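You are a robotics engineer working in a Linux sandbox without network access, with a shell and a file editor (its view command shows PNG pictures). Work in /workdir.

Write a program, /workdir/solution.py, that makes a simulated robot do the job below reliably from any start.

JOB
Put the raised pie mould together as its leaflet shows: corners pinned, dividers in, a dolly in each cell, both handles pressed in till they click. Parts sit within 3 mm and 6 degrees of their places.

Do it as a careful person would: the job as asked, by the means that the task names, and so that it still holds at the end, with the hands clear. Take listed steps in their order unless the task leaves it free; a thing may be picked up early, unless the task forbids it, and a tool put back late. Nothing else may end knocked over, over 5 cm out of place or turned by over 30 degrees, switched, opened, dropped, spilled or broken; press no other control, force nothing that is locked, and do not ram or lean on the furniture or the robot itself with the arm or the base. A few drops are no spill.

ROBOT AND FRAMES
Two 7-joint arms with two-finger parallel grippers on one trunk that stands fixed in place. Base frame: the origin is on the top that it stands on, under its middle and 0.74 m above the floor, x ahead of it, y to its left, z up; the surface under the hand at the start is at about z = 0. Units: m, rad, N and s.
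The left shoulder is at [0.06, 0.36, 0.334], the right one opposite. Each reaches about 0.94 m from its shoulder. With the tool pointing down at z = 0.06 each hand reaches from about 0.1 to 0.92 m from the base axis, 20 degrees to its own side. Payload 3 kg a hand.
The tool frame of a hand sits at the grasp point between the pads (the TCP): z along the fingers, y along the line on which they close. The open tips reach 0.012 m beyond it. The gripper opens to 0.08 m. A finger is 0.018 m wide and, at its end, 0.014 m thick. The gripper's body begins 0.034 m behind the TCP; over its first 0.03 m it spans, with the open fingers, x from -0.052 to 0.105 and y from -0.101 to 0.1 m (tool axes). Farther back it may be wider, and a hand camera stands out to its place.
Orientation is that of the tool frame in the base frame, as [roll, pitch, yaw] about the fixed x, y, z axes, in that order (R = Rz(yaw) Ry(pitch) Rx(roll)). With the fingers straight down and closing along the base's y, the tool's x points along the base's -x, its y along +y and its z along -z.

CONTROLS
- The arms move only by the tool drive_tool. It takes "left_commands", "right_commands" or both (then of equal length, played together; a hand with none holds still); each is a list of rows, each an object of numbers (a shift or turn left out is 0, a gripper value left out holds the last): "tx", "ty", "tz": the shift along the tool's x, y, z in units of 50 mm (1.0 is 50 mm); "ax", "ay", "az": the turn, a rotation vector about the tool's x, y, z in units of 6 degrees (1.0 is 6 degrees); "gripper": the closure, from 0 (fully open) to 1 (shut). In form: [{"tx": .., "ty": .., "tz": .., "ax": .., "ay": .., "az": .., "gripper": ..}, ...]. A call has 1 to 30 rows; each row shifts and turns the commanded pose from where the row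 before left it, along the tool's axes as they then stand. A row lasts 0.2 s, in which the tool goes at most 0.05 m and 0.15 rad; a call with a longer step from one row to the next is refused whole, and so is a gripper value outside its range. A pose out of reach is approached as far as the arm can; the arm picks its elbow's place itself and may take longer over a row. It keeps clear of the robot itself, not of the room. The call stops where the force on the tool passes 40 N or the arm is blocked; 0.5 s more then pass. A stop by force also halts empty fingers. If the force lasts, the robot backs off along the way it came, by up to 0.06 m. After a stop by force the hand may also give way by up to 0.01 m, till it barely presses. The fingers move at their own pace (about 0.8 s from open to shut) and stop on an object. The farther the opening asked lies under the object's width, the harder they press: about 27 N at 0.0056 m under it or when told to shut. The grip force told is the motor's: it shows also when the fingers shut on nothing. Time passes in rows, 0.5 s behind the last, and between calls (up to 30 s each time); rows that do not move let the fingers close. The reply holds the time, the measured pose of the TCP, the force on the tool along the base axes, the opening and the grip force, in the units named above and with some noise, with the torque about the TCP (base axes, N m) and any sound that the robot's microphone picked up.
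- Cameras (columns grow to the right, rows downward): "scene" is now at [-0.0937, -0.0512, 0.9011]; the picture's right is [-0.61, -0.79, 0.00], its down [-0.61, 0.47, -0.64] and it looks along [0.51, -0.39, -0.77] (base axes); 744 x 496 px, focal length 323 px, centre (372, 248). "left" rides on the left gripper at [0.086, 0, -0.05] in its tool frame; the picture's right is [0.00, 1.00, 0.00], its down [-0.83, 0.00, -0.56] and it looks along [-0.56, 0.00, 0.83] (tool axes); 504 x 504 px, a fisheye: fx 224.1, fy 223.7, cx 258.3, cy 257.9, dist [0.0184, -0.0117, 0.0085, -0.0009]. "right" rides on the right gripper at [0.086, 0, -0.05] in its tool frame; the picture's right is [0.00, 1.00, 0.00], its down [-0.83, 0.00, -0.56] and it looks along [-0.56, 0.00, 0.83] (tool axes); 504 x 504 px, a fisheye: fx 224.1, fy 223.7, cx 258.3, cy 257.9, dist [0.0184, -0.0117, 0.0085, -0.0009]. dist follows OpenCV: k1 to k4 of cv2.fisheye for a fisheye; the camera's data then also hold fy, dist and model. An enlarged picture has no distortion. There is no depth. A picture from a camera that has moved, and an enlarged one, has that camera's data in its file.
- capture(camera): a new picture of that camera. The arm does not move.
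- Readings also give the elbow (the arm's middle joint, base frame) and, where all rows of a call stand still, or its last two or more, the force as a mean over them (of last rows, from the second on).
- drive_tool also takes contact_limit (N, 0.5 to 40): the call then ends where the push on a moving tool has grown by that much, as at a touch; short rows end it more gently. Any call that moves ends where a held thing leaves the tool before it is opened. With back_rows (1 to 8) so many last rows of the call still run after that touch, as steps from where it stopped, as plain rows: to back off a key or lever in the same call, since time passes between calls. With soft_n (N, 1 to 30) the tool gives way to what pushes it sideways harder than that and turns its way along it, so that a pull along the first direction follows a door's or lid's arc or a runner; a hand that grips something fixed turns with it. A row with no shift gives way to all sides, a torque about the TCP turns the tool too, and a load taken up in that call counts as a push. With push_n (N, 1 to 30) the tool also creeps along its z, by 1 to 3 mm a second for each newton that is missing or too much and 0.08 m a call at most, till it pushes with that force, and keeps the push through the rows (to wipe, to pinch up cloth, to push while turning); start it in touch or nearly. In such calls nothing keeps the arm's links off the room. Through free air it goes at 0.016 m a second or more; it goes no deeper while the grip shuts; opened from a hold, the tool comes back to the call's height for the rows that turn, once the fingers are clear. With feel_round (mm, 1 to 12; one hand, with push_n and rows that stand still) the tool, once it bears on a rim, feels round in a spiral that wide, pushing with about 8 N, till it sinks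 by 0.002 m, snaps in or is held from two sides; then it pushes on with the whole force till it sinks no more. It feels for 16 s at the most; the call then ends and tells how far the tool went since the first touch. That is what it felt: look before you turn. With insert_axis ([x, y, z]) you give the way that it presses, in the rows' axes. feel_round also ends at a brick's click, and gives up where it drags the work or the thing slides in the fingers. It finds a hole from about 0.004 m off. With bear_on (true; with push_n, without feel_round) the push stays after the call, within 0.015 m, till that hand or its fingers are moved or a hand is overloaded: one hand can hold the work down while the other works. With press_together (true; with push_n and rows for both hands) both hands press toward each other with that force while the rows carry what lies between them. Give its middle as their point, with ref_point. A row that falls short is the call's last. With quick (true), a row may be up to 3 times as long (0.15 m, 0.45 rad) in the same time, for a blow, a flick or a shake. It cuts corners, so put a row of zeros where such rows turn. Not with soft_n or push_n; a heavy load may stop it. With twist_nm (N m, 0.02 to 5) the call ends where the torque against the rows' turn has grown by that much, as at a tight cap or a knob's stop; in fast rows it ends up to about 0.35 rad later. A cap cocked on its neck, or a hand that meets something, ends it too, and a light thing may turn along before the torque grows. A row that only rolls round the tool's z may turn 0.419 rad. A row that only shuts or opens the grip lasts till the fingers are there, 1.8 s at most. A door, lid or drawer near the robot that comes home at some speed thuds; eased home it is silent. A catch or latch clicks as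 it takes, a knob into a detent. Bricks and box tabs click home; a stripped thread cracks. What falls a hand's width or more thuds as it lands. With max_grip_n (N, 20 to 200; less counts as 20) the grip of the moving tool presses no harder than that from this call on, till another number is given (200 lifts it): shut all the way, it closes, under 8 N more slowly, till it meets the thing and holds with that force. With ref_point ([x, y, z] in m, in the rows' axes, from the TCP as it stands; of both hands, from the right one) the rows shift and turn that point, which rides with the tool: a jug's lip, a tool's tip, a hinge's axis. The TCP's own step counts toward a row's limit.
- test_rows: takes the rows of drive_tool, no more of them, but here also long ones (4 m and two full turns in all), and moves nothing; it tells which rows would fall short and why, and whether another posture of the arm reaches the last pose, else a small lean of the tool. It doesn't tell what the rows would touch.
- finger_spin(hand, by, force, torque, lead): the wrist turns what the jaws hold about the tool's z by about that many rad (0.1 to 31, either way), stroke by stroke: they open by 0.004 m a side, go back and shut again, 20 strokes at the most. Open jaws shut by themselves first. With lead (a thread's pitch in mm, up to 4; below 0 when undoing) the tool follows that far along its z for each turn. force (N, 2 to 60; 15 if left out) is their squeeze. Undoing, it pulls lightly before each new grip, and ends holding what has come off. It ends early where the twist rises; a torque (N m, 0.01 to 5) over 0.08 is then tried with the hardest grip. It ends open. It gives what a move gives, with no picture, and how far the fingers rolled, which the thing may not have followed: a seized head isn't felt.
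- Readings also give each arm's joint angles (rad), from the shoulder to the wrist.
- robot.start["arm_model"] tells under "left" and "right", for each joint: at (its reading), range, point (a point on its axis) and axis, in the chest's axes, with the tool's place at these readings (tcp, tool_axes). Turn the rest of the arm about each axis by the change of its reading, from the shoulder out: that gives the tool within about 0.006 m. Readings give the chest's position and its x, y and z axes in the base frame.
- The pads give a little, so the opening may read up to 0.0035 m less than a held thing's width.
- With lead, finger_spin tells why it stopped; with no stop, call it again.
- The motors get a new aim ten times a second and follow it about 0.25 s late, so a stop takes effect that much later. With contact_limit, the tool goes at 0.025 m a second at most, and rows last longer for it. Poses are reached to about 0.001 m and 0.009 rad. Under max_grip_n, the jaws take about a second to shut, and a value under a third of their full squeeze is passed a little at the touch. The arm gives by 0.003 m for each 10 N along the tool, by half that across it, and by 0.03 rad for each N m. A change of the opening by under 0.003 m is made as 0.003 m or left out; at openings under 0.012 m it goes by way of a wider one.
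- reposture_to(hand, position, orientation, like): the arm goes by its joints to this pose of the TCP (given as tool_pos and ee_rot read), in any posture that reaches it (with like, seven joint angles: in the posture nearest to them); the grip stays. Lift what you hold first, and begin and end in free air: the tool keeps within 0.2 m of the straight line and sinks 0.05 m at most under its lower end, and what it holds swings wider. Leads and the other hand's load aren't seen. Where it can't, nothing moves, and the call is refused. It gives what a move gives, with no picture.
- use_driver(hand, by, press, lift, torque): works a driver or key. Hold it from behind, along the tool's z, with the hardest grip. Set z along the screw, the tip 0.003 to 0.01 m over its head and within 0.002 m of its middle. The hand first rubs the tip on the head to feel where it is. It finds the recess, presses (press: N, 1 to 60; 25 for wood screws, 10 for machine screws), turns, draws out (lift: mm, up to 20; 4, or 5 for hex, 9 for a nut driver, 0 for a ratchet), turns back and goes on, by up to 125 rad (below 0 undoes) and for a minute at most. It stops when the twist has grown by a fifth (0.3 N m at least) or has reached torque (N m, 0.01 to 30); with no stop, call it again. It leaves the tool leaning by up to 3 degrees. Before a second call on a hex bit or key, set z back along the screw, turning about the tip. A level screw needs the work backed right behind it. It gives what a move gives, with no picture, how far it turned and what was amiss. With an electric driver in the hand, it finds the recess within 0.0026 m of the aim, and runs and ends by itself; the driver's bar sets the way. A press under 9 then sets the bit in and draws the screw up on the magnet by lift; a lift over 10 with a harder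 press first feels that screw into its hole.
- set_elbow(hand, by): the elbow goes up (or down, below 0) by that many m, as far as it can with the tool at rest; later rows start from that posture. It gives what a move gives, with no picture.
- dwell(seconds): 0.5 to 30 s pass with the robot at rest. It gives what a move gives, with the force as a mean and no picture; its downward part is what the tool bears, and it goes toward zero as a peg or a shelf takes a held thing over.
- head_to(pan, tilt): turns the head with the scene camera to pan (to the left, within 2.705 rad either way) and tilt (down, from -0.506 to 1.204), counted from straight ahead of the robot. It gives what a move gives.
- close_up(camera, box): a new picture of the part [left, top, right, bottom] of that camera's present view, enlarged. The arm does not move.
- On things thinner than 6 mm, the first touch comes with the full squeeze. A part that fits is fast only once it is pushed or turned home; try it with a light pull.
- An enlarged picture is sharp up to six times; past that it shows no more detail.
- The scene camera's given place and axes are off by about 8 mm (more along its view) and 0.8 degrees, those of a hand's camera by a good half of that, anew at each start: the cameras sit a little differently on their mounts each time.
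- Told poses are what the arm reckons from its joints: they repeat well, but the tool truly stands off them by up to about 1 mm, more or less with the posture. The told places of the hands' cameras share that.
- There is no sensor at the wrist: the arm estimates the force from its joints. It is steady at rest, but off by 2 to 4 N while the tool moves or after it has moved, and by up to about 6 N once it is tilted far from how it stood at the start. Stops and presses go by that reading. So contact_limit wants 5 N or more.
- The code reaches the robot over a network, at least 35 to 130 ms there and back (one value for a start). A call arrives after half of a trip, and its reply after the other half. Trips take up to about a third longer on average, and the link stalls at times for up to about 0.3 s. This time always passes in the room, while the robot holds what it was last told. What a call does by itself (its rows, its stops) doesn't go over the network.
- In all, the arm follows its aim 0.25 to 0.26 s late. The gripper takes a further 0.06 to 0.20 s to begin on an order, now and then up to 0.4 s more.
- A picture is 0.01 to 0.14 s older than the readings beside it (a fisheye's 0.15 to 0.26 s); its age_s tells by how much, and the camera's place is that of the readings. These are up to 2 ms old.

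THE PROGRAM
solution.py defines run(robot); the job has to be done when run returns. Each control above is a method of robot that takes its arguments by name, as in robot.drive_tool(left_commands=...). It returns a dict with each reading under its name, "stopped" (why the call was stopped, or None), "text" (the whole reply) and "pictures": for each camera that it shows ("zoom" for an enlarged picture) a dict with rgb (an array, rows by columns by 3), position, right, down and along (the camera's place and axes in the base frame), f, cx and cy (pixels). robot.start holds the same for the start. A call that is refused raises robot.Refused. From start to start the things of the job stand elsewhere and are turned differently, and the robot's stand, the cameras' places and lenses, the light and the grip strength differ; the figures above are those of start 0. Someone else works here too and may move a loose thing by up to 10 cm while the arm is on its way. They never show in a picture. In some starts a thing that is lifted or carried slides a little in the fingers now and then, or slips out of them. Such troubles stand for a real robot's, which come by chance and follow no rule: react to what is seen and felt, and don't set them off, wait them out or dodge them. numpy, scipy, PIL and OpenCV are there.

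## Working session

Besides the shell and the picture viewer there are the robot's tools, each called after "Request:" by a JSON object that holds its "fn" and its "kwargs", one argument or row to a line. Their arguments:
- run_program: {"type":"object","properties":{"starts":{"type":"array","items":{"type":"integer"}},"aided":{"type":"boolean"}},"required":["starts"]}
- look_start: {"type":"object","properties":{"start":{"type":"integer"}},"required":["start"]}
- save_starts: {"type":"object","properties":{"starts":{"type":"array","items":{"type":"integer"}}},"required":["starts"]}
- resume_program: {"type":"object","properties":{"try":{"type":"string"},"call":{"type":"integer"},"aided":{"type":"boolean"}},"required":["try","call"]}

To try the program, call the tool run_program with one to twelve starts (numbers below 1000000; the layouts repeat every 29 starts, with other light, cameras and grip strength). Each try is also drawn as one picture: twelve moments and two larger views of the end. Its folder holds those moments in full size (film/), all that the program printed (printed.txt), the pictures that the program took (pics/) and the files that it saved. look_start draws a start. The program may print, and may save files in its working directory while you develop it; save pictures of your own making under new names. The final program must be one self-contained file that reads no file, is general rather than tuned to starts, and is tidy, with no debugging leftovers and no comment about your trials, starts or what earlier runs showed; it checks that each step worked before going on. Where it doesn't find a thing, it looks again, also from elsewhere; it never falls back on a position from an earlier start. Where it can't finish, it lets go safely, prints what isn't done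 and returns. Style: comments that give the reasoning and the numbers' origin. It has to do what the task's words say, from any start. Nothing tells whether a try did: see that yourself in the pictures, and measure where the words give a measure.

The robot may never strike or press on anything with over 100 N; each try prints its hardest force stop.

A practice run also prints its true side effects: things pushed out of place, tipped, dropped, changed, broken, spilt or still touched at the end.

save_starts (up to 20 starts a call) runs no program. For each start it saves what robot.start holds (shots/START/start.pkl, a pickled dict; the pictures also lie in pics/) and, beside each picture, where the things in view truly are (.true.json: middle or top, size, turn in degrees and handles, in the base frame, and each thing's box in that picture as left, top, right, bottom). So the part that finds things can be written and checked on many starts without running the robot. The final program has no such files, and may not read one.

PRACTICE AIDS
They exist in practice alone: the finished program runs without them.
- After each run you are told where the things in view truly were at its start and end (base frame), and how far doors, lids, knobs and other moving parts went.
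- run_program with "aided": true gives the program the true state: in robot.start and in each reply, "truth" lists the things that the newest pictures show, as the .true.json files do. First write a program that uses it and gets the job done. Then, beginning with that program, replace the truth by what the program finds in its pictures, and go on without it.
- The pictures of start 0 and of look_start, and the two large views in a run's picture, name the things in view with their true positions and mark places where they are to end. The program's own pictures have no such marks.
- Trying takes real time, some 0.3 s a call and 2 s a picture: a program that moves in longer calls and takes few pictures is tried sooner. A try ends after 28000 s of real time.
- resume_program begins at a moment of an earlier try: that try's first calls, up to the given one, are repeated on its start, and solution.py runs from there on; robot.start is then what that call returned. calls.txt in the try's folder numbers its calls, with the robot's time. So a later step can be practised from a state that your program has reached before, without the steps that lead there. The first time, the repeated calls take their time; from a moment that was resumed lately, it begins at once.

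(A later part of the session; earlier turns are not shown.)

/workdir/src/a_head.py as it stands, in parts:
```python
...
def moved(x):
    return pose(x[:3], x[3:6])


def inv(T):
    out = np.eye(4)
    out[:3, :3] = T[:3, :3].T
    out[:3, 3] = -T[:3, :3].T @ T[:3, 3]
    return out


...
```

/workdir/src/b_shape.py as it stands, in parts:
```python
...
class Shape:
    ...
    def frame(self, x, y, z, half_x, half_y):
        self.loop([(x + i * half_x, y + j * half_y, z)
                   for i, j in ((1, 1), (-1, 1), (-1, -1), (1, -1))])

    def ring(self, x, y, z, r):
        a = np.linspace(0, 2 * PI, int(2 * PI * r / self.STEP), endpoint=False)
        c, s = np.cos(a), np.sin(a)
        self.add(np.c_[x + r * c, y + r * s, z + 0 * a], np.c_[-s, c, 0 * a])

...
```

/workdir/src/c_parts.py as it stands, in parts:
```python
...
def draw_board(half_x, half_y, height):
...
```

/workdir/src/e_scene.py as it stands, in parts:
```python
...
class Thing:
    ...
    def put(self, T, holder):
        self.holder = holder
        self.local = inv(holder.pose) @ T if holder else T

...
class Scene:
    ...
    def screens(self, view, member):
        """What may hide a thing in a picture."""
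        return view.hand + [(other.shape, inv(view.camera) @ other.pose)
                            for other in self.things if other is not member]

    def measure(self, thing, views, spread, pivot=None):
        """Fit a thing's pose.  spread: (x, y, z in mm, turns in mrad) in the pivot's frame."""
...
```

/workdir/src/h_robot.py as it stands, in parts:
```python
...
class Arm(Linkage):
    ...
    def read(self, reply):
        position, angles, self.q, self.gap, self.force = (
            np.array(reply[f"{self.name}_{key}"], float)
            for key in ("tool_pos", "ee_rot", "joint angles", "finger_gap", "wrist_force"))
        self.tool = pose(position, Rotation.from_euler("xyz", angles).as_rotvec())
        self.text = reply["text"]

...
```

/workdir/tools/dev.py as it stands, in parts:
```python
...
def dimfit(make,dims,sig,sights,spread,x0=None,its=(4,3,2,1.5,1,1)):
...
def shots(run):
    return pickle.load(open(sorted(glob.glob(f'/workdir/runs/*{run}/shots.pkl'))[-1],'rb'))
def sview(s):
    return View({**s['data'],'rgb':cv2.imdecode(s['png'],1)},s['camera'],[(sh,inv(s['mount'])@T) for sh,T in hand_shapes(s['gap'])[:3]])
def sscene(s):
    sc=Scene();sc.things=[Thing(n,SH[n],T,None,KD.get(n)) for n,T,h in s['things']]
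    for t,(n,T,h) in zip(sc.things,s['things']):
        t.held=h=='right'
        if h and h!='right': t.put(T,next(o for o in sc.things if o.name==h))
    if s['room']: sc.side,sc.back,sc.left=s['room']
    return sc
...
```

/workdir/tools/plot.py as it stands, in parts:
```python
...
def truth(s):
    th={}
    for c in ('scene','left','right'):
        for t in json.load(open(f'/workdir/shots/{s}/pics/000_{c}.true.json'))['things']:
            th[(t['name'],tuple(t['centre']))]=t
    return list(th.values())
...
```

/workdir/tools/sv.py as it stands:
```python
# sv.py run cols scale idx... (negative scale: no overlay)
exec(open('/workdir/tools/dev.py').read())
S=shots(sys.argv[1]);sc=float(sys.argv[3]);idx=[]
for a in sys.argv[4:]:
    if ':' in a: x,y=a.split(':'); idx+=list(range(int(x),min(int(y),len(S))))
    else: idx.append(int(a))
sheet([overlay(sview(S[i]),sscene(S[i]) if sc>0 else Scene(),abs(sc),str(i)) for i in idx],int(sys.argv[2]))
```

View /workdir/start0/pics/000_scene.png

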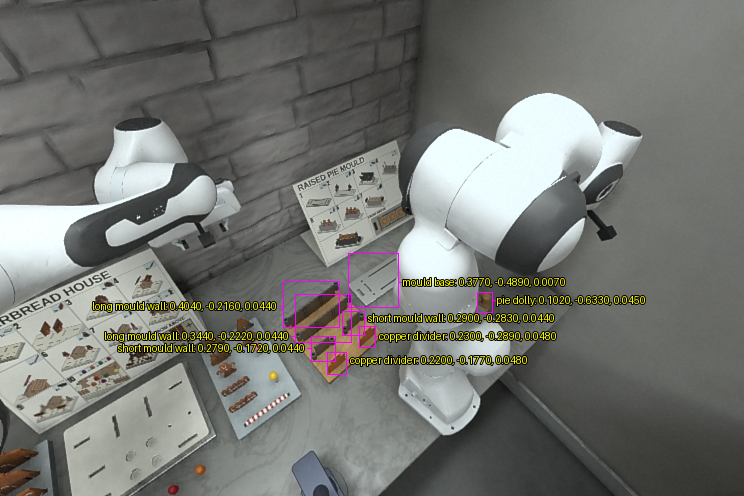

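```bash
cd /workdir && cat tools/plot.py tools/layouts.py && ls runs/010_start4 runs/013_start4 view && cat runs/010_start4/log.txt | head -150
```

```text
import pickle, json, numpy as np, cv2
def truth(s):
    th={}
    for c in ('scene','left','right'):
        for t in json.load(open(f'/workdir/shots/{s}/pics/000_{c}.true.json'))['things']:
            th[(t['name'],tuple(t['centre']))]=t
    return list(th.values())
if __name__=='__main__':
    tiles=[]
    S=300
    def px(x,y): return (int((0.35-y)*S),int((0.75-x)*S))
    for s in range(30):
        im=np.full((260,390,3),255,np.uint8)
        if s<29:
            for t in truth(s):
                a=np.radians(t['yaw']);u=np.array([np.cos(a),np.sin(a)]);v=np.array([-u[1],u[0]])
                c=np.array(t['centre'][:2])
                P=[px(*(c+i*u*t['size'][0]/2+j*v*t['size'][1]/2)) for i,j in((1,1),(1,-1),(-1,-1),(-1,1))]
                col={'mould base':(255,0,0),'pie dolly':(0,140,255)}.get(t['name'],(0,0,0))
                cv2.polylines(im,[np.array(P)],True,col,1)
            cv2.circle(im,px(.06,-.36),int(.08*S),(0,0,255));cv2.circle(im,px(.06,-.36),int(.25*S),(200,200,255));cv2.circle(im,px(.06,.36),int(.08*S),(0,0,255));cv2.circle(im,px(.06,.36),int(.8*S),(200,255,200));cv2.circle(im,px(0,0),3,(0,0,0))
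            cv2.putText(im,str(s),(5,20),0,.6,(0,0,0),2)
        cv2.rectangle(im,(0,0),(389,259),(0,0,0))
        tiles.append(im)
    cv2.imwrite('/workdir/view/a.png',np.vstack([np.hstack(tiles[i*5:i*5+5]) for i in range(6)]))
import pickle, json, numpy as np, cv2
from PIL import Image
tiles=[]
for s in range(29):
    d=pickle.load(open(f'shots/{s}/start.pkl','rb'))
    th={}
    for c in ('scene','left','right'):
        for t in json.load(open(f'shots/{s}/pics/000_{c}.true.json'))['things']:
            th[(t['name'],tuple(t['centre']))]=t
    print(s,'L',d['left_tool_pos'],d['left_ee_rot'],'R',d['right_tool_pos'],d['right_ee_rot'],d['head pan, tilt'],d['chest position'],len(th))
    for k in sorted(th): 
        t=th[k]
        if s<6 or 'base' in k[0]: print('    ',t['name'],t['centre'],t['size'],t['yaw'],t['tilt'],t['foot_top_z'], [x for x in t if x not in('name','centre','size','yaw','tilt','foot_top_z','box')])
runs/010_start4:
calls.txt
film
film.png
log.txt
pics
printed.txt
shots.pkl
solution.py

runs/013_start4:
calls.txt
film
film.png
log.txt
pics
printed.txt
shots.pkl
solution.py

view:
a.png
[0] route 0
[1] calibrate [-3.8 -1.8  0.3  9.   3.4  3.3  0.   0.   0.   0. ] 0.8316447765807865 [ 0.52  0.28  0.2   3.37  4.4   2.44  3.    3.    0.7  10.  ]
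[2] route 0
[3] route 0
[4] side -0.58 0.71
[4]    fit leaflet [ 5.3  4.2  0.1  0.  -0.   3.3] sup 0.82 n 217
[4]    fit leaflet [-1.3  2.7  0.5  0.  -0.   5.6] sup 0.83 n 96
[4]    fit leaflet [ 2.7  3.1  0.2  0.   0.  -0.8] sup 0.56 n 123
[4]    fit leaflet [-1.6 -0.4 -1.  -0.  -0.  14.8] sup 0.45 n 160
[4] find leaflet ['0.94+0.82', '0.77+0.83', '0.60+0.56', '0.49+0.45']
[4] leaflet [ 0.516 -0.27 ] -88.66464097316666
[4]    fit leaflet [-1.3  2.8  0.5  0.  -0.   6.2] sup 0.82 n 96
[4]    fit leaflet [ 3.   3.2  0.2  0.  -0.  -1.4] sup 0.55 n 123
[4]    fit leaflet [ 0.4  3.5 -0.2  0.   0.  -3.7] sup 0.66 n 87
[4]    fit leaflet [  2.6   2.3   0.8   0.   -0.  -15.2] sup 0.65 n 95
[4] find leaflet ['0.77+0.82', '0.60+0.55', '0.49+0.66', '0.46+0.65']
[4] leaflet [0.521 0.582] -89.64684913657756
[4]    fit base [-0.4 -1.4  0.4 -0.   0.   0.2] sup 0.93 n 551
[4]    fit base [-3.8 -1.4  0.7  0.   0.   5.6] sup 0.68 n 532
[4]    fit base [ 0.6  0.9  1.  -0.   0.  -0.1] sup 0.69 n 558
[4]    fit base [ 1.7  0.1 -0.1  0.   0.  -3.7] sup 0.67 n 562
[4] find base ['0.97+0.93', '0.60+0.68', '0.58+0.69', '0.55+0.67']
[4] base [ 0.373 -0.202] -91.84437501000737
[4]    fit rack [ 0.3 -3.1  0.9 -0.   0.  -9.3] sup 0.81 n 1130
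[4]    fit rack [ -0.4 -11.1  -1.1   0.   -0.  -26.9] sup 0.47 n 1029
[4]    fit rack [-6.  -0.8 -1.7 -0.   0.  89.7] sup 0.63 n 1085
[4]    fit rack [-0.  -7.5 -0.6  0.  -0.  32.5] sup 0.61 n 1069
[4] find rack ['0.94+0.81', '0.75+0.47', '0.64+0.63', '0.62+0.61']
[4] rack [0.227 0.073] -79.78467873021445
[4]    fit block [  0.5  -2.5  -0.8  -0.   -0.  -19.6] sup 0.86 n 429
[4]    fit block [ 1.8 -0.6 -0.7  0.   0.  28. ] sup 0.54 n 410
[4]    fit block [ 5.  -1.6 -0.   0.   0.  37.7] sup 0.61 n 437
[4]    fit block [-2.6 -1.9 -1.2 -0.  -0.  -5.6] sup 0.48 n 426
[4] find block ['0.98+0.86', '0.79+0.54', '0.69+0.61', '0.62+0.48']
[4] block [ 0.399 -0.427] -91.834267681817
[4]    fit dolly [-3.8 -1.  -1.  -0.   0.  92. ] sup 0.83 n 140
[4]    fit dolly [ -1.4   1.3   0.5   0.    0.  -74.2] sup 0.80 n 156
[4]    fit dolly [ -1.7  -0.3   1.   -0.    0.  -33.9] sup 0.82 n 143
[4]    fit dolly [ -7.2   1.6   0.3   0.    0.  -41.9] sup 0.59 n 142
[4] find dolly ['0.75+0.83', '0.69+0.80', '0.65+0.82', '0.47+0.59']
[4] dolly [ 0.402 -0.536] 94.6530365430928
[4]    fit dolly [ -1.4   1.2   0.5   0.    0.  -79. ] sup 0.79 n 155
[4]    fit dolly [ -1.7  -0.6   1.2  -0.    0.  -60. ] sup 0.82 n 144
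[4]    fit dolly [ -7.3   1.7   0.3  -0.   -0.  -42.2] sup 0.59 n 139
[4]    fit dolly [ -3.8   2.2  -0.5   0.   -0.  -76.7] sup 0.64 n 139
[4] find dolly ['0.69+0.79', '0.65+0.82', '0.47+0.59', '0.42+0.64']
[4] dolly [ 0.234 -0.142] 32.71304989671489
[4]    fit dolly [ -1.9  -0.2   0.9  -0.    0.  -38.6] sup 0.81 n 143
[4]    fit dolly [ -7.    2.4  -0.   -0.   -0.  -81.8] sup 0.60 n 134
[4]    fit dolly [ -4.3   2.   -0.8  -0.   -0.  -54.3] sup 0.67 n 143
[4]    fit dolly [  1.6  -8.4  -0.7  -0.   -0.  -53.7] sup 0.60 n 74
[4] find dolly ['0.65+0.81', '0.47+0.60', '0.42+0.67', '0.41+0.60']
[4] dolly [ 0.1   -0.143] 35.03068391983602
[4] route 0
[5] route 0
[6] route 0
[7] calibrate [ -0.3  -1.1   0.8 -15.1   1.6  -3.   -0.6   5.7  -0.1   1.2] 0.915302535469106 [0.06 0.07 0.07 0.31 0.29 0.51 0.03 0.02 0.07 0.62]
[7] short wall [-0.09  0.  ] cost 0.4 lean 0.20 [ 0.3  0.3  1.   2.2 -0.4  1.  -0.1] [ 0.1 -0.1  0.5  2.6  0.2  0.8  0.5]
[7] route 0
[8]    fit rack [ 0.5  5.6 -1.4 -2.4  0.8  2.3] sup 0.83 n 984
[9]    fit rack [-0.9 -0.9 -0.1  0.9 -0.6  2.9] sup 0.76 n 1147
[9]    fit short wall [ 0.2  0.2 -0.1  1.6 -5.6 -1.5] sup 0.86 n 317
[9]       miss [ 0.2  0.2 -0. ] [ 4. -1. -2.] [-1.3 -0.2 -0.4]
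[9]    gap 0.004 [-1.1 -0.1 -0.3]
[9]    lifted 0.004 [-1.4 -0.5 -1.4]
[9] route 1
[9] off posture [ 0.089  0.006 -0.09  -0.001 -0.02  -0.     0.013]
[10]    fit base [-0.  -0.5 -0.2  0.8 -0.7  5.6] sup 0.88 n 399
[11]    fit short wall [ 0.3 -0.3  0.7 -1.3 -2.1 -8.4] sup 0.88 n 226
[11]    fit base [ 0.2  1.3  0.1 -1.2  1.9 -1.7] sup 0.93 n 511
[11]       miss [-0.8  0.7  0.4] [ 2. -4.  1.] [-0.6  0.3  0.3]
[11]       miss [ 0.8 -0.8 -0.8] [ 3. -4.  0.] [0.  0.7 0.1]
[11]       miss [-0.1  0.5  0.9] [ 2. -4.  1.] [-0.1  1.1  0.4]
[11]       miss [-0.2 -0.6  0.1] [ 3. -4. -1.] [-0.1  0.6  0.2]
[11]       miss [-0.   0.6  0.2] [ 2. -2.  1.] [-0.4  0.9  0.4]
[11]    seat [ 0.674 -0.536 -0.021] [0.7 0.8 1.2]
[12]    fit base [-0.4 -0.7 -0.6  4.4 -1.3 -1.1] sup 0.88 n 882
[12]    fit short wall [  0.6  -0.3  -0.2  -1.9 -13.6  -2. ] sup 0.81 n 306
[12] short wall [0.09 0.  ] cost 1.1 lean 0.20 [-0.6  0.5  1.8  2.5 -0.7  1.  -0. ] [-0.9 -0.7  1.2  2.8  0.8  1.1 -0.4]
[12] route 5
[13]    fit rack [ 1.2 -0.  -1.6  1.7 -2.1 -8.3] sup 0.83 n 750
[14]    fit rack [-1.  -0.5 -0.9 -0.2  0.4  5.7] sup 0.76 n 1358
[14]    fit short wall [ 0.4  0.4 -0.   2.4 -1.9  5.6] sup 0.86 n 320
[14]       miss [-0.2  0.1  0.5] [ 2.  2. -0.] [-1.7 -0.4 -0.7]
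[14]    gap 0.004 [-1.4 -0.7 -0.5]
[14]    lifted 0.004 [-0.5  0.1 -1.2]
[14] route 6
[14] refused it found no way there; nothing moved [-0.578  0.452  1.782  2.539 -0.648  1.014 -0.054] [-1.171 -0.182  1.256  2.292 -0.044  0.873 -0.247]
[15]    fit base [ 0.3 -1.1  0.2  2.8  0.6 -1. ] sup 0.88 n 450
[16]    fit short wall [-0.4 -0.2 -0.5 -1.5  4.3 -7.2] sup 0.89 n 223
[16]    fit base [-0.5  0.3  0.8 -2.1 -2.4 -0.8] sup 0.96 n 544
[16]       miss [-0.1  0.  -0.6] [-0.  1.  2.] [-0.4 -0.1  0.3]
[16]    seat [ 0.121  0.015 -0.332] [-0.4 -0.1  0.1]
[17]    fit base [ 0.1 -0.  -0.1  0.6 -2.3 -0.8] sup 0.92 n 922
[17]    fit short wall [  0.2  -0.1  -0.7  -2.  -10.   -0.8] sup 0.85 n 307
[17] long wall [0.    0.032] cost 0.4 lean 0.20 [ 0.4  0.3  0.7  2.2 -0.4  1.  -0.4] [ 0.3 -0.2  0.2  2.7 -0.2  0.7 -0.9]
[17] route 0
[18]    fit rack [ 1.4  0.7 -0.5 -5.7 -0.3  2.7] sup 0.82 n 686
[19]    fit rack [-0.9  0.1 -0.2 -0.  -0.6 -0.7] sup 0.83 n 901
[19]    fit long wall [  0.5  -0.5   1.1  -7.5 -13.6  -0.6] sup 0.88 n 368
[19]       miss [0.6 0.1 0.5] [1. 2. 2.] [-1.9  0.8 -1. ]
[19]    gap 0.004 [-1.6  1.2 -0.5]
[19]    lifted 0.004 [-1.5  0.5 -2.5]
[19] route 0
[20]    fit base [ 0.7  0.5 -0.7 -1.1 -0.7  1.1] sup 0.91 n 379
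[21]    fit long wall [  0.4  -0.2  -1.   -7.9 -18.9  -3.3] sup 0.89 n 361
[21]    fit base [-0.4  0.1  0.   1.2 -2.1  1.2] sup 0.88 n 466
[21]       miss [ 0.1 -0.1 -0.6] [-2. -3.  1.] [-2.  -1.1 -2.2]
[21]       miss [ 0.5  0.1 -0.2] [-2. -3.  1.] [-1.  -1.  -2.2]
[21]       miss [ 0.4 -0.  -0.3] [-2. -5.  1.] [-1.  -0.9 -2. ]
[21]       miss [-0.1 -0.1  0.1] [-7. -5.  2.] [-1.8 -0.3 -1.9]
[21] STOP stopped in row 1 (right hand): the force on the tool changed by as much as was asked; the  [-2.1 -0.1 -0.8]
[21]    seat [-1.002  0.18   2.012] [-2.1 -0.1 -0.8]
[22]    fit base [ 0.   0.  -0.4  1.7 -3.9 -0.6] sup 0.87 n 990
[22]    fit long wall [ 0.1  0.6 -0.3  8.5  0.3 -0.2] sup 0.86 n 352
[22] long wall [ 0.    -0.032] cost 1.4 lean 0.20 [-0.5  0.7  1.5  2.5 -0.9  0.7 -3.2] [-0.5 -0.8  1.2  2.8  0.7  0.9 -1.5]
[22] route 9
[22] off posture [ 0.178  0.002 -0.186 -0.008 -0.058  0.007  0.053]
[23]    fit rack [-0.2 -0.3 -0.8  0.7  0.8 -4.4] sup 0.81 n 527
[24]    fit rack [-0.2 -0.3 -0.9 -1.4 -2.5  4.3] sup 0.85 n 780
[24]    fit long wall [  0.8   0.3  -0.6   4.1 -12.8  -2.7] sup 0.91 n 369
[24]       miss [ 0.   0.7 -0.2] [1. 2. 2.] [-0.7  0.   0.9]
[24]       miss [-0.4 -0.2  0.1] [1. 2. 2.] [-0.6 -0.2  1. ]
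[24]    gap 0.004 [-0.6  0.   1.5]
[24]    lifted 0.004 [-0.6  0.6 -0.9]
[24] route 15
[25]    fit base [-0.2  0.3 -1.1 -0.6  1.4  1.3] sup 0.85 n 444
[26]    fit long wall [ -0.2   0.1  -1.4  -6.8 -10.7  -5.1] sup 0.91 n 342
[26]    fit base [ 0.2 -0.2 -0.8  0.3 -1.  -1.9] sup 0.85 n 667
[26]       miss [ 0.1 -0.3 -0.2] [ 3. -5. -4.] [-1.8 -0.6 -1.4]
[26]       miss [-0.  -0.3 -0.3] [ 3. -5. -4.] [-1.9 -0.7 -1.5]
[26]       miss [-0.5  1.1  0.4] [ 3. -5. -4.] [-2.1 -0.2 -1.7]
[26]       miss [ 0.4 -0.4 -0.4] [ 3. -5. -4.] [-1.9 -0.6 -1.7]
[26]       miss [-0.7 -0.   0.1] [ 3. -5. -4.] [-1.7 -0.7 -1.7]
[26]       miss [ 0.1 -0.7 -0.8] [ 3. -5. -4.] [-1.8 -0.4 -2.6]
[26]       miss [-0.4  0.7 -0.1] [ 3. -5. -4.] [-1.6  0.5 -2. ]
[26]       miss [-0.4  0.8  0. ] [ 3. -5. -4.] [-1.6  0.2 -2.2]
[26]       miss [ 0.4 -0.6  0.3] [ 3. -5. -4.] [-1.1 -0.7 -2.3]
[26]       miss [-0.6  0.1 -0.3] [ 3. -4. -2.] [-1.5 -0.6 -2.1]
[26] STOP stopped in row 1 (right hand): the force on the tool changed by as much as was asked; the  [-0.9 -0.4 -1.6]
[26]    seat [0.775 0.825 0.881] [-0.9 -0.4 -1.6]
[27]    fit base [-0.2 -0.4 -0.7 -1.6 -1.5  1.5] sup 0.85 n 1219
[27]    fit long wall [-0.1  0.5  0.   7.1  2.9  0.9] sup 0.92 n 368
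[27] pin [-0.09   0.032] cost 0.9 lean 0.20 [-1.4 -0.9  1.2  2.7  1.   1.3 -0.1] [-0.8 -0.3  1.4  2.5  0.5  1.   0.2]
[27] route 3
[28]    fit block [-0.7  4.4 -0.4  1.4 -1.5  7.2] sup 0.81 n 375
[29]    fit block [ 0.6  1.3  0.3 -0.6 -1.2  6.7] sup 0.68 n 952
[29]    fit pin [-0.2  0.2 -0.2 11.  26.4 -0.8] sup 0.85 n 164
[29]       miss [-0.3  0.3  0. ] [-1.  1. -2.] [-0.9  0.4  0.7]
[29]    gap 0.0125 [-1.   0.5  0.8]
```

```bash
cd /workdir && python tools/plot.py && cp view/a.png view/layouts.png; sed -n 150,420p runs/010_start4/log.txt | grep -v miss | cut -c1-160 | tail -130
```

```text
[42]    fit pin [-0.3  0.  -0.4  4.3 -0.2  1.4] sup 0.91 n 117
[42] pin [ 0.09  -0.032] cost 1.5 lean 0.30 [-0.5 -0.1  0.3  2.5 -0.   1.  -0.2] [-0.8 -0.8  1.1  2.8  0.7  1.3 -0.3]
[42] route 0
[43]    fit block [ 0.3  0.5 -0.7  2.7 -1.8 -2.2] sup 0.89 n 258
[44]    fit block [-0.2 -0.7  0.4  2.1 -4.2 -2.1] sup 0.73 n 386
[44]    fit pin [  0.9   0.2  -0.5   1.5 -26.3   4.6] sup 0.91 n 205
[44]    gap 0.0129 [-0.9 -1.4  2.1]
[44]    lifted 0.0129 [-0.7 -0.4  0.4]
[44] route 0
[45]    fit base [ 0.3  0.4 -0.  -0.7  3.1 -3.5] sup 0.86 n 619
[46]    fit pin [-1.  -0.1  0.3 27.1 12.2  8.3] sup 0.88 n 161
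[46]    fit base [ 1.3  1.7 -0.5  7.2 -2.7 -9.8] sup 0.83 n 772
[46] STOP stopped in row 1 (right hand): the force on the tool changed by as much as was asked; the  [-1.2  1.4  2.4]
[46]    seat [-0.274 -0.049 -0.11 ] [-1.2  1.4  2.4]
[47]    fit base [-1.8 -1.3 -0.7 -0.3  1.   7.6] sup 0.71 n 1294
[47]    fit pin [-0.1 -0.2  0.3 -3.1 10.8  3.1] sup 0.90 n 136
[47] divider [-0.03  0.  ] cost 0.9 lean 0.10 [-0.1  0.8  1.6  2.3 -0.9  1.2  0.3] [ 0.  -0.3  0.5  2.7  0.3  0.8  0.3]
[47] route 0
[48]    fit rack [-0.5  2.7  0.8 10.9  0.1 -1.4] sup 0.79 n 321
[49]    fit rack [ 0.1 -2.4 -0.7  2.   3.2 -1.7] sup 0.76 n 381
[49]    fit divider [ 0.3 -0.  -0.1 -0.4 -4.8  0.4] sup 0.90 n 215
[49]    gap 0.003 [ 0.4 -1.1 -0.4]
[49]    lifted 0.003 [-0.4  0.1 -2.5]
[49] route 1
[49] refused it found no way there; nothing moved [-0.056  0.761  1.552  2.314 -0.883  1.143  0.3  ] [-0.328 -0.167  0.955  1.909  0.515  1.402  0.33 ]
[50]    fit base [ 0.8  0.3 -0.6 -1.8  0.3  2.9] sup 0.87 n 681
[51]    fit divider [ 0.9  0.1 -0.  -4.6 -7.2 -8.6] sup 0.92 n 210
[51]    fit base [-0.3  0.2  0.2 -1.   1.8  0.8] sup 0.82 n 1163
[51]    seat [ 0.065 -0.069 -0.033] [ 0.3 -0.3  0.6]
[52]    fit base [ 0.1  0.2  0.3 -3.1  2.3 -0.8] sup 0.77 n 1517
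[52]    fit divider [ 2.1 -0.   3.3 -3.2  6.7 -2.6] sup 0.95 n 197
[52] divider [0.03 0.  ] cost 1.2 lean 0.20 [-0.5  0.8  1.8  2.6 -0.9  1.2  0.3] [-0.2 -0.4  0.6  2.7  0.3  1.   0.1]
[52] route 10
[53]    fit rack [ 1.7  4.3  0.2  2.7 -0.   0.4] sup 0.75 n 220
[54]    fit rack [-1.3 -4.8 -0.9  0.9  2.1  2.1] sup 0.81 n 435
[54]    fit divider [ 0.3 -0.   0.  -0.5 -4.1  0.9] sup 0.87 n 211
[54]    gap 0.003 [-1.1 -0.5  0.2]
[54]    lifted 0.003 [ 0.5 -0.1 -1.4]
[54] route 19
[54] refused it found no way there; nothing moved [-0.784  0.538  1.714  2.272 -0.374  1.258  0.44 ] [-0.384 -0.421  1.359  2.611  0.32   1.629  0.903]
[54] off posture [-0.022  0.102  0.023  0.001 -0.072  0.006  0.08 ]
[54] refused it found no way there; nothing moved [-0.606  0.161  1.56   2.442 -0.099  1.45   0.752] [-0.384 -0.421  1.359  2.611  0.32   1.629  0.903]
[55]    fit base [-0.1 -0.7 -1.3 -3.1  2.6 -1.3] sup 0.84 n 773
[56]    fit divider [-0.3  0.2 -0.   1.4  4.8 -2.3] sup 0.93 n 200
[56]    fit base [-0.5  0.4 -0.  -1.4 -2.8 -2.2] sup 0.82 n 1334
[56]    seat [ 0.026 -0.048 -0.353] [ 0.2  0.  -0.4]
[57]    fit base [ 0.4 -0.3 -0.3 -3.7 -0.8  0.1] sup 0.79 n 1606
[57]    fit divider [ -0.5  -1.2  -0.  -13.   -4.1   7.7] sup 0.93 n 148
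[57] dolly [-0.06  0.  ] cost 1.2 lean 0.30 [-0.1 -0.8  1.1  2.8  0.7  1.3 -0.3] [ 0.  -0.2  0.6  2.6 -0.1  0.9 -0.8]
[57] route 0
[58]    fit dolly [  3.7  -2.4  -0.2   0.5   0.6 -11.6] sup 0.72 n 115
[59]    fit dolly [  2.2   0.9  -3.1   3.6  -6.8 -34.6] sup 0.69 n 296
[59]    gap 0.0261 [-1.9 -0.4  2.4]
[59]    lifted 0.0261 [-0.2 -0.7 -0.2]
[59] route 0
[60]    fit base [ 0.4  0.9 -1.5 -1.2 -1.1 -3.2] sup 0.88 n 648
[61]    fit dolly [-1.9  0.1  0.6 -5.5  0.4 -4.8] sup 0.73 n 196
[61]    fit base [-0.6 -0.3 -1.4 -1.2  3.   3.3] sup 0.89 n 554
[61]    seat [-0.269  0.032 -0.684] [-1.1 -0.5 -1.2]
[62]    fit base [ 1.9 -0.3 -0.7 -7.1  1.6  2.6] sup 0.74 n 1047
[62]    fit dolly [-0.6  0.3 -3.6 14.7 24.5 -0.5] sup 0.67 n 260
[62] dolly [0. 0.] cost 2.7 lean 0.60 [-0.9  0.8  2.1  2.8 -0.4  1.4  0.7] [-1.7  0.4  2.4  2.7 -0.9  1.2 -0.7]
[62] route 18
[63]    fit dolly [ 4.6 -2.6 -0.2  0.5  0.9 12.6] sup 0.68 n 116
[64]    fit dolly [ 0.8  0.8 -2.8  5.2 -3.6 20.1] sup 0.63 n 259
[64]    gap 0.0261 [-2.6 -0.3  0.3]
[64]    lifted 0.0261 [-2.4  0.8 -1.1]
[64] route 1
[65]    fit base [-1.  -0.  -1.1 -1.9 -1.  -0.8] sup 0.81 n 451
[66]    fit dolly [-1.3  0.1  0.8  9.  16.1  6.6] sup 0.76 n 160
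[66]    fit base [-0.8 -0.  -0.6 -1.7  0.8 -2.6] sup 0.88 n 432
[66]    seat [-0.659 -0.304 -0.706] [-2.4  0.3 -2.6]
[67]    fit base [ 0.6  0.1 -0.6 -3.2 -3.5 -0.7] sup 0.72 n 1447
[67]    fit dolly [  1.2   1.3  -1.7  -3.6 -20.1  10.2] sup 0.67 n 254
[67] dolly [0.06 0.  ] cost 2.6 lean -0.35 [-1.6 -1.   1.4  2.8  1.   0.8  0.4] [-0.6 -0.8  1.1  2.8  0.4  1.   1.7]
[67] route 29
[68]    fit dolly [ 0.5 -4.4 -1.1 -0.8  1.5 -4.2] sup 0.72 n 143
[69]    fit dolly [-3.2 -0.9 -2.1 -2.2 -0.2  8.4] sup 0.72 n 227
[69]    gap 0.0261 [-1.1  1.4 -0.3]
[69]    lifted 0.0261 [-1.5 -0.6 -1.9]
[69] route 3
[70]    fit base [-0.2 -0.6 -0.9 -3.3 -2.4  0.7] sup 0.83 n 832
[71]    fit dolly [ 0.7 -0.1 -0.9 -0.1  7.6 -1.8] sup 0.81 n 150
[71]    fit base [ 0.2  0.8 -0.5  2.3 -3.   2.2] sup 0.78 n 922
[71]    seat [-0.015  0.214 -0.121] [-2.  -1.5 -0.8]
[72]    fit base [-0.1 -0.1 -0.5 -0.3 -2.5 -1.3] sup 0.74 n 1376
[72]    fit dolly [-1.5  0.4 -1.1  6.  42.1  3.7] sup 0.74 n 116
[72] handle [-0.12  0.  ] cost 2.0 lean 0.30 [-0.1 -0.3  0.   2.8 -0.   0.9 -0. ] [ 0.3  0.1  0.5  2.5 -0.3  0.9 -0.5]
[72] route 0
[73]    fit block [-0.2  0.4 -0.8 -0.   0.7 -0.4] sup 0.92 n 178
[74]    fit block [ 0.1  0.3 -0.8  1.9  2.8  6.2] sup 0.84 n 406
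[74]    fit handle [-0.6  1.1 -1.9 10.9  6.2  1. ] sup 0.93 n 81
[74]    gap 0.0479 [-0.3  0.2  2.3]
[74]    lifted 0.0479 [-2.1  0.   1.1]
[74] route 0
[75]    fit base [ 0.7  0.9 -0.9  0.5 -3.3 -0.8] sup 0.81 n 1285
[76]    fit handle [-0.7 -0.  -0.8 -1.6 -4.7  0.7] sup 1.00 n 39
[76]    fit base [-2.  -0.3 -0.8  3.  -2.6 -0.5] sup 0.55 n 1010
[76] STOP stopped in row 1 (right hand): the force on the tool changed by as much as was asked; the  [-1.   1.   0.9]
[76]    seat [0.154 0.25  0.242] [-1.   1.   0.9]
[76]    press [0.185 0.25  0.042] [-1.8  1.1  8.7] []
[76]    press [-0.183  0.381 -0.856] [-4.1 -0.3 15.9] []
[76]    press [-0.183  0.381 -0.856] [-8.  -2.4 22.6] []
[76]    press [-0.086  0.484 -0.956] [-10.5  -4.9  32. ] []
[77]    fit base [ 0.7  0.3 -0.6 -0.4 -0.3  0.9] sup 0.60 n 1182
[77]    fit handle [-0.5  0.6 -0.9 -3.7  0.2 -1.9] sup 0.99 n 58
[77] handle [0.12 0.  ] cost 2.2 lean 0.60 [-0.3 -0.1  0.   2.6 -0.1  1.2 -0.2] [-1.4 -0.9  1.3  2.8  1.4  1.5  0.5]
[77] route 0
[77] off posture [ 0.088  0.005 -0.089 -0.007 -0.008  0.005  0.008]
[78]    fit block [  0.   -0.   -0.2   1.4  -0.1 -13.3] sup 0.95 n 156
[79]    fit block [ 0.5  0.6 -1.5  4.4  2.   5.2] sup 0.92 n 277
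[79]    fit handle [  0.5  -0.    0.5  12.9 -18.7  -7.7] sup 0.97 n 121
[79]    gap 0.0479 [-1.6 -0.1  3. ]
[79]    lifted 0.0479 [-2.4 -0.5  2.9]
[79] route 0
[79] off posture [ 0.034  0.083 -0.03   0.003 -0.032 -0.081  0.01 ]
[80]    fit base [-0.3 -1.5 -0.2 -4.  -4.  -0. ] sup 0.85 n 1228
[81]    fit handle [ -0.5  -0.    0.7   7.4 -25.6  -5.2] sup 0.90 n 90
[81]    fit base [-0.3  1.4  0.   7.4 -1.4 -1.1] sup 0.76 n 923
[81] STOP stopped in row 1 (right hand): the force on the tool changed by as much as was asked; the  [0.4 1.  2.7]
[81]    seat [-0.636 -0.218  5.993] [0.4 1.  2.7]
[81]    press [-0.482 -0.162  5.99 ] [ 1.7  1.5 13.5] []
[81]    press [-0.483  0.02   5.787] [ 0.6  2.7 25.2] []
[81]    press [-0.484  0.872  5.584] [-0.5  2.8 35.5] []
[81] STOP stopped in row 2 (right hand): the force on the tool passed its limit at 45 N (the reading [-0.1  0.5  1.7]
[81]    press [-0.851  1.409  4.983] [-0.1  0.5  1.7] []
[82]    fit base [ 0.2 -0.3 -0.2  2.1 -1.8 -0.1] sup 0.78 n 1149
[82]    fit handle [-0.   0.2 -0.9 11.5  0.3  0.5] sup 0.96 n 121
[82] route 0
[83] cpu 47.121285465
```

View /workdir/view/layouts.png

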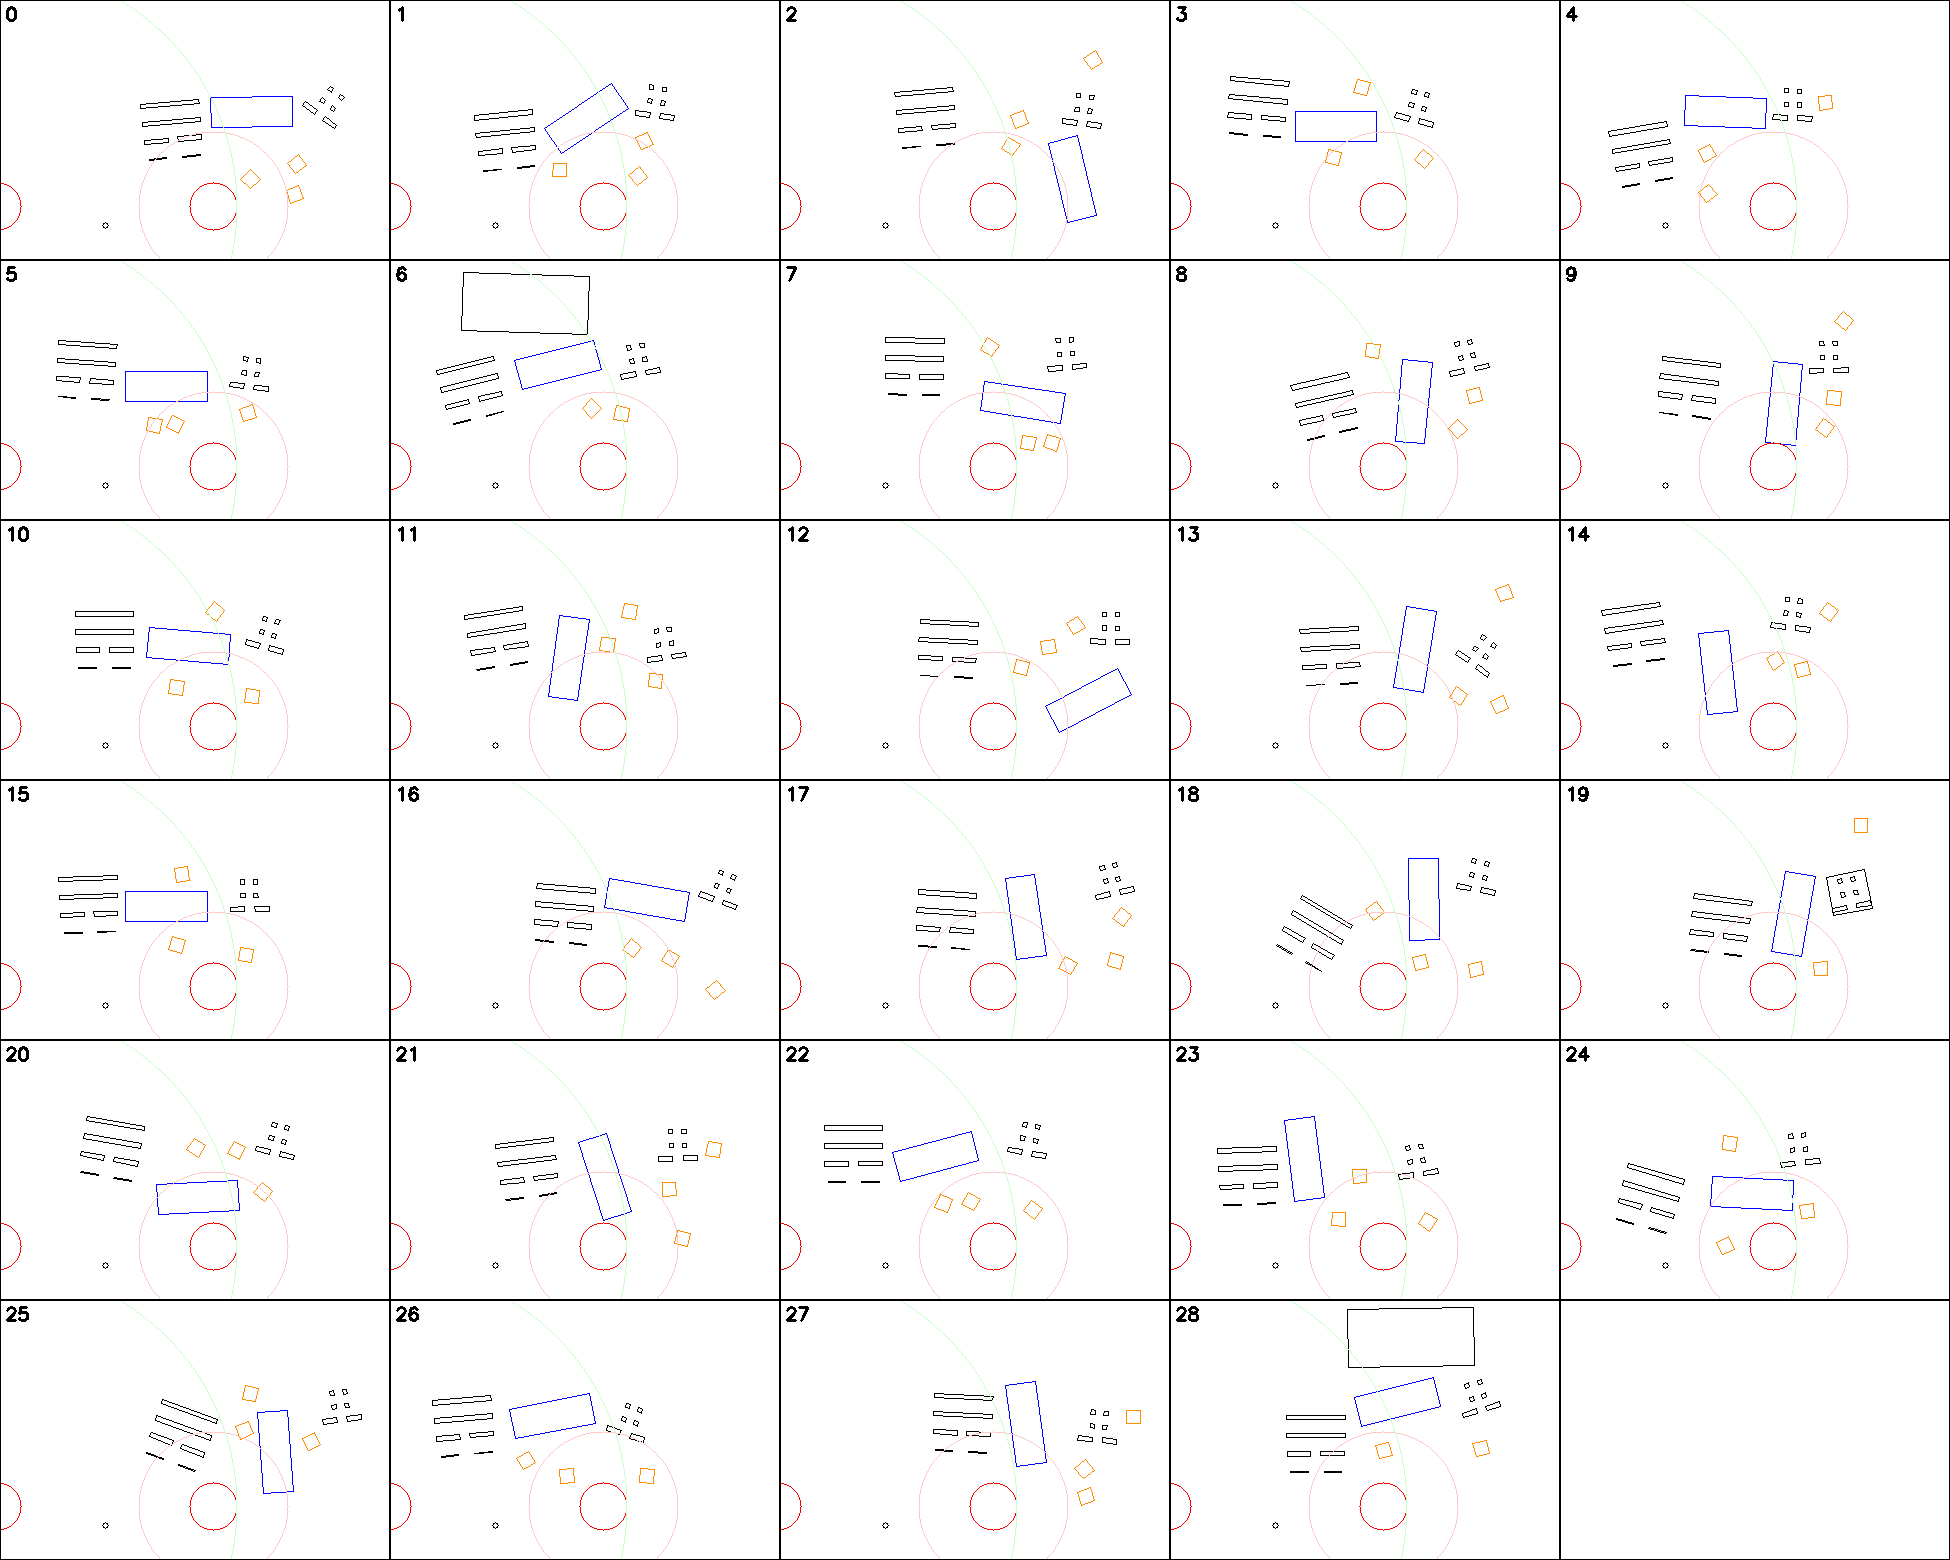

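View /workdir/runs/010_start4/film.png

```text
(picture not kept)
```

```bash
cd /workdir && export OMP_NUM_THREADS=1 && python tools/sv.py 010_start4 3 -0.8 53 52 78 73 80 75 && python - <<'E'
exec(open('/workdir/tools/dev.py').read())
S=shots('010_start4')
for i in (53,52,78,73,80,75): print(i,sview(S[i]).rgb.shape,S[i]['data']['f'])
E
```

```text
53 (504, 504, 3) 446.3
52 (504, 504, 3) 224.1
78 (504, 504, 3) 427.7
73 (504, 504, 3) 393.6
80 (504, 504, 3) 289.1
75 (504, 504, 3) 256.6
```

View /workdir/view/a.png

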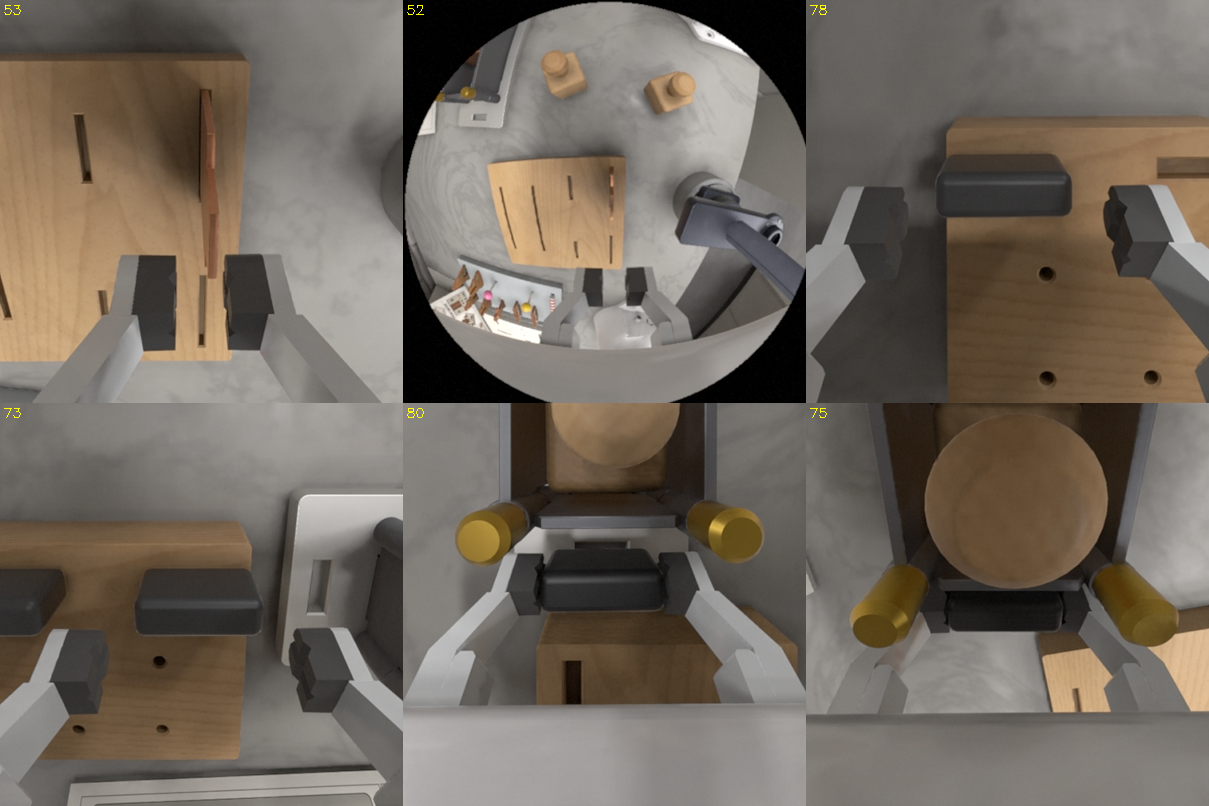

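```bash
cd /workdir && export OMP_NUM_THREADS=1 && cat > exp/h5.py <<'E'
exec(open('/workdir/tools/dev.py').read())
note=lambda *a:None
S=shots('010_start4')
def mk_rack(hx,hy,h,ll,lw,sl,sw,dl,dw,y1,y2,y3,y4,xs,xd):
    s=draw_board(hx,hy,h)
    for y in (y1,y2): s.frame(0,y,h,ll,lw)
    for k in (-1,1):
        s.frame(k*xs,y3,h,sl,sw);s.frame(k*xd,y4,h,dl,dw)
    return s
def mk_block(hx,hy,h,r,xp,y1,y2,xh,yh,hl,hw):
    s=draw_board(hx,hy,h)
    for k in (-1,1):
        s.ring(k*xp,y1,h,r);s.ring(k*xp,y2,h,r);s.frame(k*xh,yh,h,hl,hw)
    return s
def go(name,idx,mk,dims,sig):
    sights=[];n=len(idx)
    for j,i in enumerate(idx):
        v=sview(S[i]);sc=sscene(S[i+1]);t=next(t for t in sc.things if t.name==name)
        t.shape=mk(**dims)
        t.put(sc.measure(t,[v],(2,2,.7,3,3,10)).pose,None)
        A=inv(v.camera)@t.pose
        sights.append((v,lambda x,A=A,j=j:A@moved(x[6*j:6*j+6]),sc.screens(v,t)))
    return dimfit(mk,dims,sig,sights,np.tile([.002,.002,.0005,.003,.003,.01],n))
d=dict(hx=99.6,hy=104.7,h=18,ll=60.6,lw=2.6,sl=18.6,sw=2.6,dl=29.8,dw=2.1,y1=30,y2=90,y3=-30,y4=-90,xs=56,xd=56)
go('rack',[8,13,18,23,48,53,47,52,22,17],mk_rack,d,{k:1 for k in d if k not in('h','y2','y4','xs')})
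d=dict(hx=65,hy=65,h=32,r=3.1,xp=22,y1=-2,y2=44,xh=41,yh=-46.5,hl=15.6,hw=4.6)
go('block',[28,33,38,43,73,78,72,77],mk_block,d,{k:1 for k in d if k not in('h','hx')})
E
python exp/h5.py; python tools/sv.py 010_start4 3 1 10 20 25 30 50 60; python - <<'E'
import sys;sys.path.insert(0,'/workdir/tools')
from plot import truth
for s in (4,28,5): print([(t['name'][:6],t['tilt']) for t in truth(s)])
E
```

```text
support 0.75 rms 0.43 hx=99.98(0.07) hy=105.34(0.05) ll=60.45(0.26) lw=2.24(0.04) sl=18.36(0.09) sw=2.39(0.03) dl=30.27(0.14) dw=2.03(0.03) y1=30.66(0.09) y3=-29.92(0.07) xd=56.09(0.15)
support 0.84 rms 0.33 hy=64.97(0.05) r=2.92(0.02) xp=22.33(0.04) y1=-2.17(0.06) y2=42.95(0.07) xh=40.94(0.13) yh=-47.28(0.06) hl=15.53(0.12) hw=4.68(0.04)
[('mould ', 0), ('long m', 0), ('short ', 0), ('copper', 0), ('long m', 0), ('short ', 0), ('copper', 0), ('corner', 2), ('corner', 2), ('corner', 2), ('corner', 2), ('pie do', 0), ('pie do', 0), ('pie do', 0), ('mould ', 0), ('mould ', 0)]
[('mould ', 0), ('long m', 0), ('short ', 0), ('copper', 0), ('long m', 0), ('short ', 0), ('copper', 0), ('corner', 2), ('corner', 2), ('corner', 2), ('corner', 2), ('pie do', 0), ('pie do', 0), ('mould ', 0), ('mould ', 0), ('pie mo', 0)]
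[('mould ', 0), ('long m', 0), ('short ', 0), ('copper', 0), ('long m', 0), ('short ', 0), ('copper', 0), ('corner', 2), ('corner', 2), ('corner', 2), ('corner', 2), ('pie do', 0), ('pie do', 0), ('pie do', 0), ('mould ', 0), ('mould ', 0)]
```

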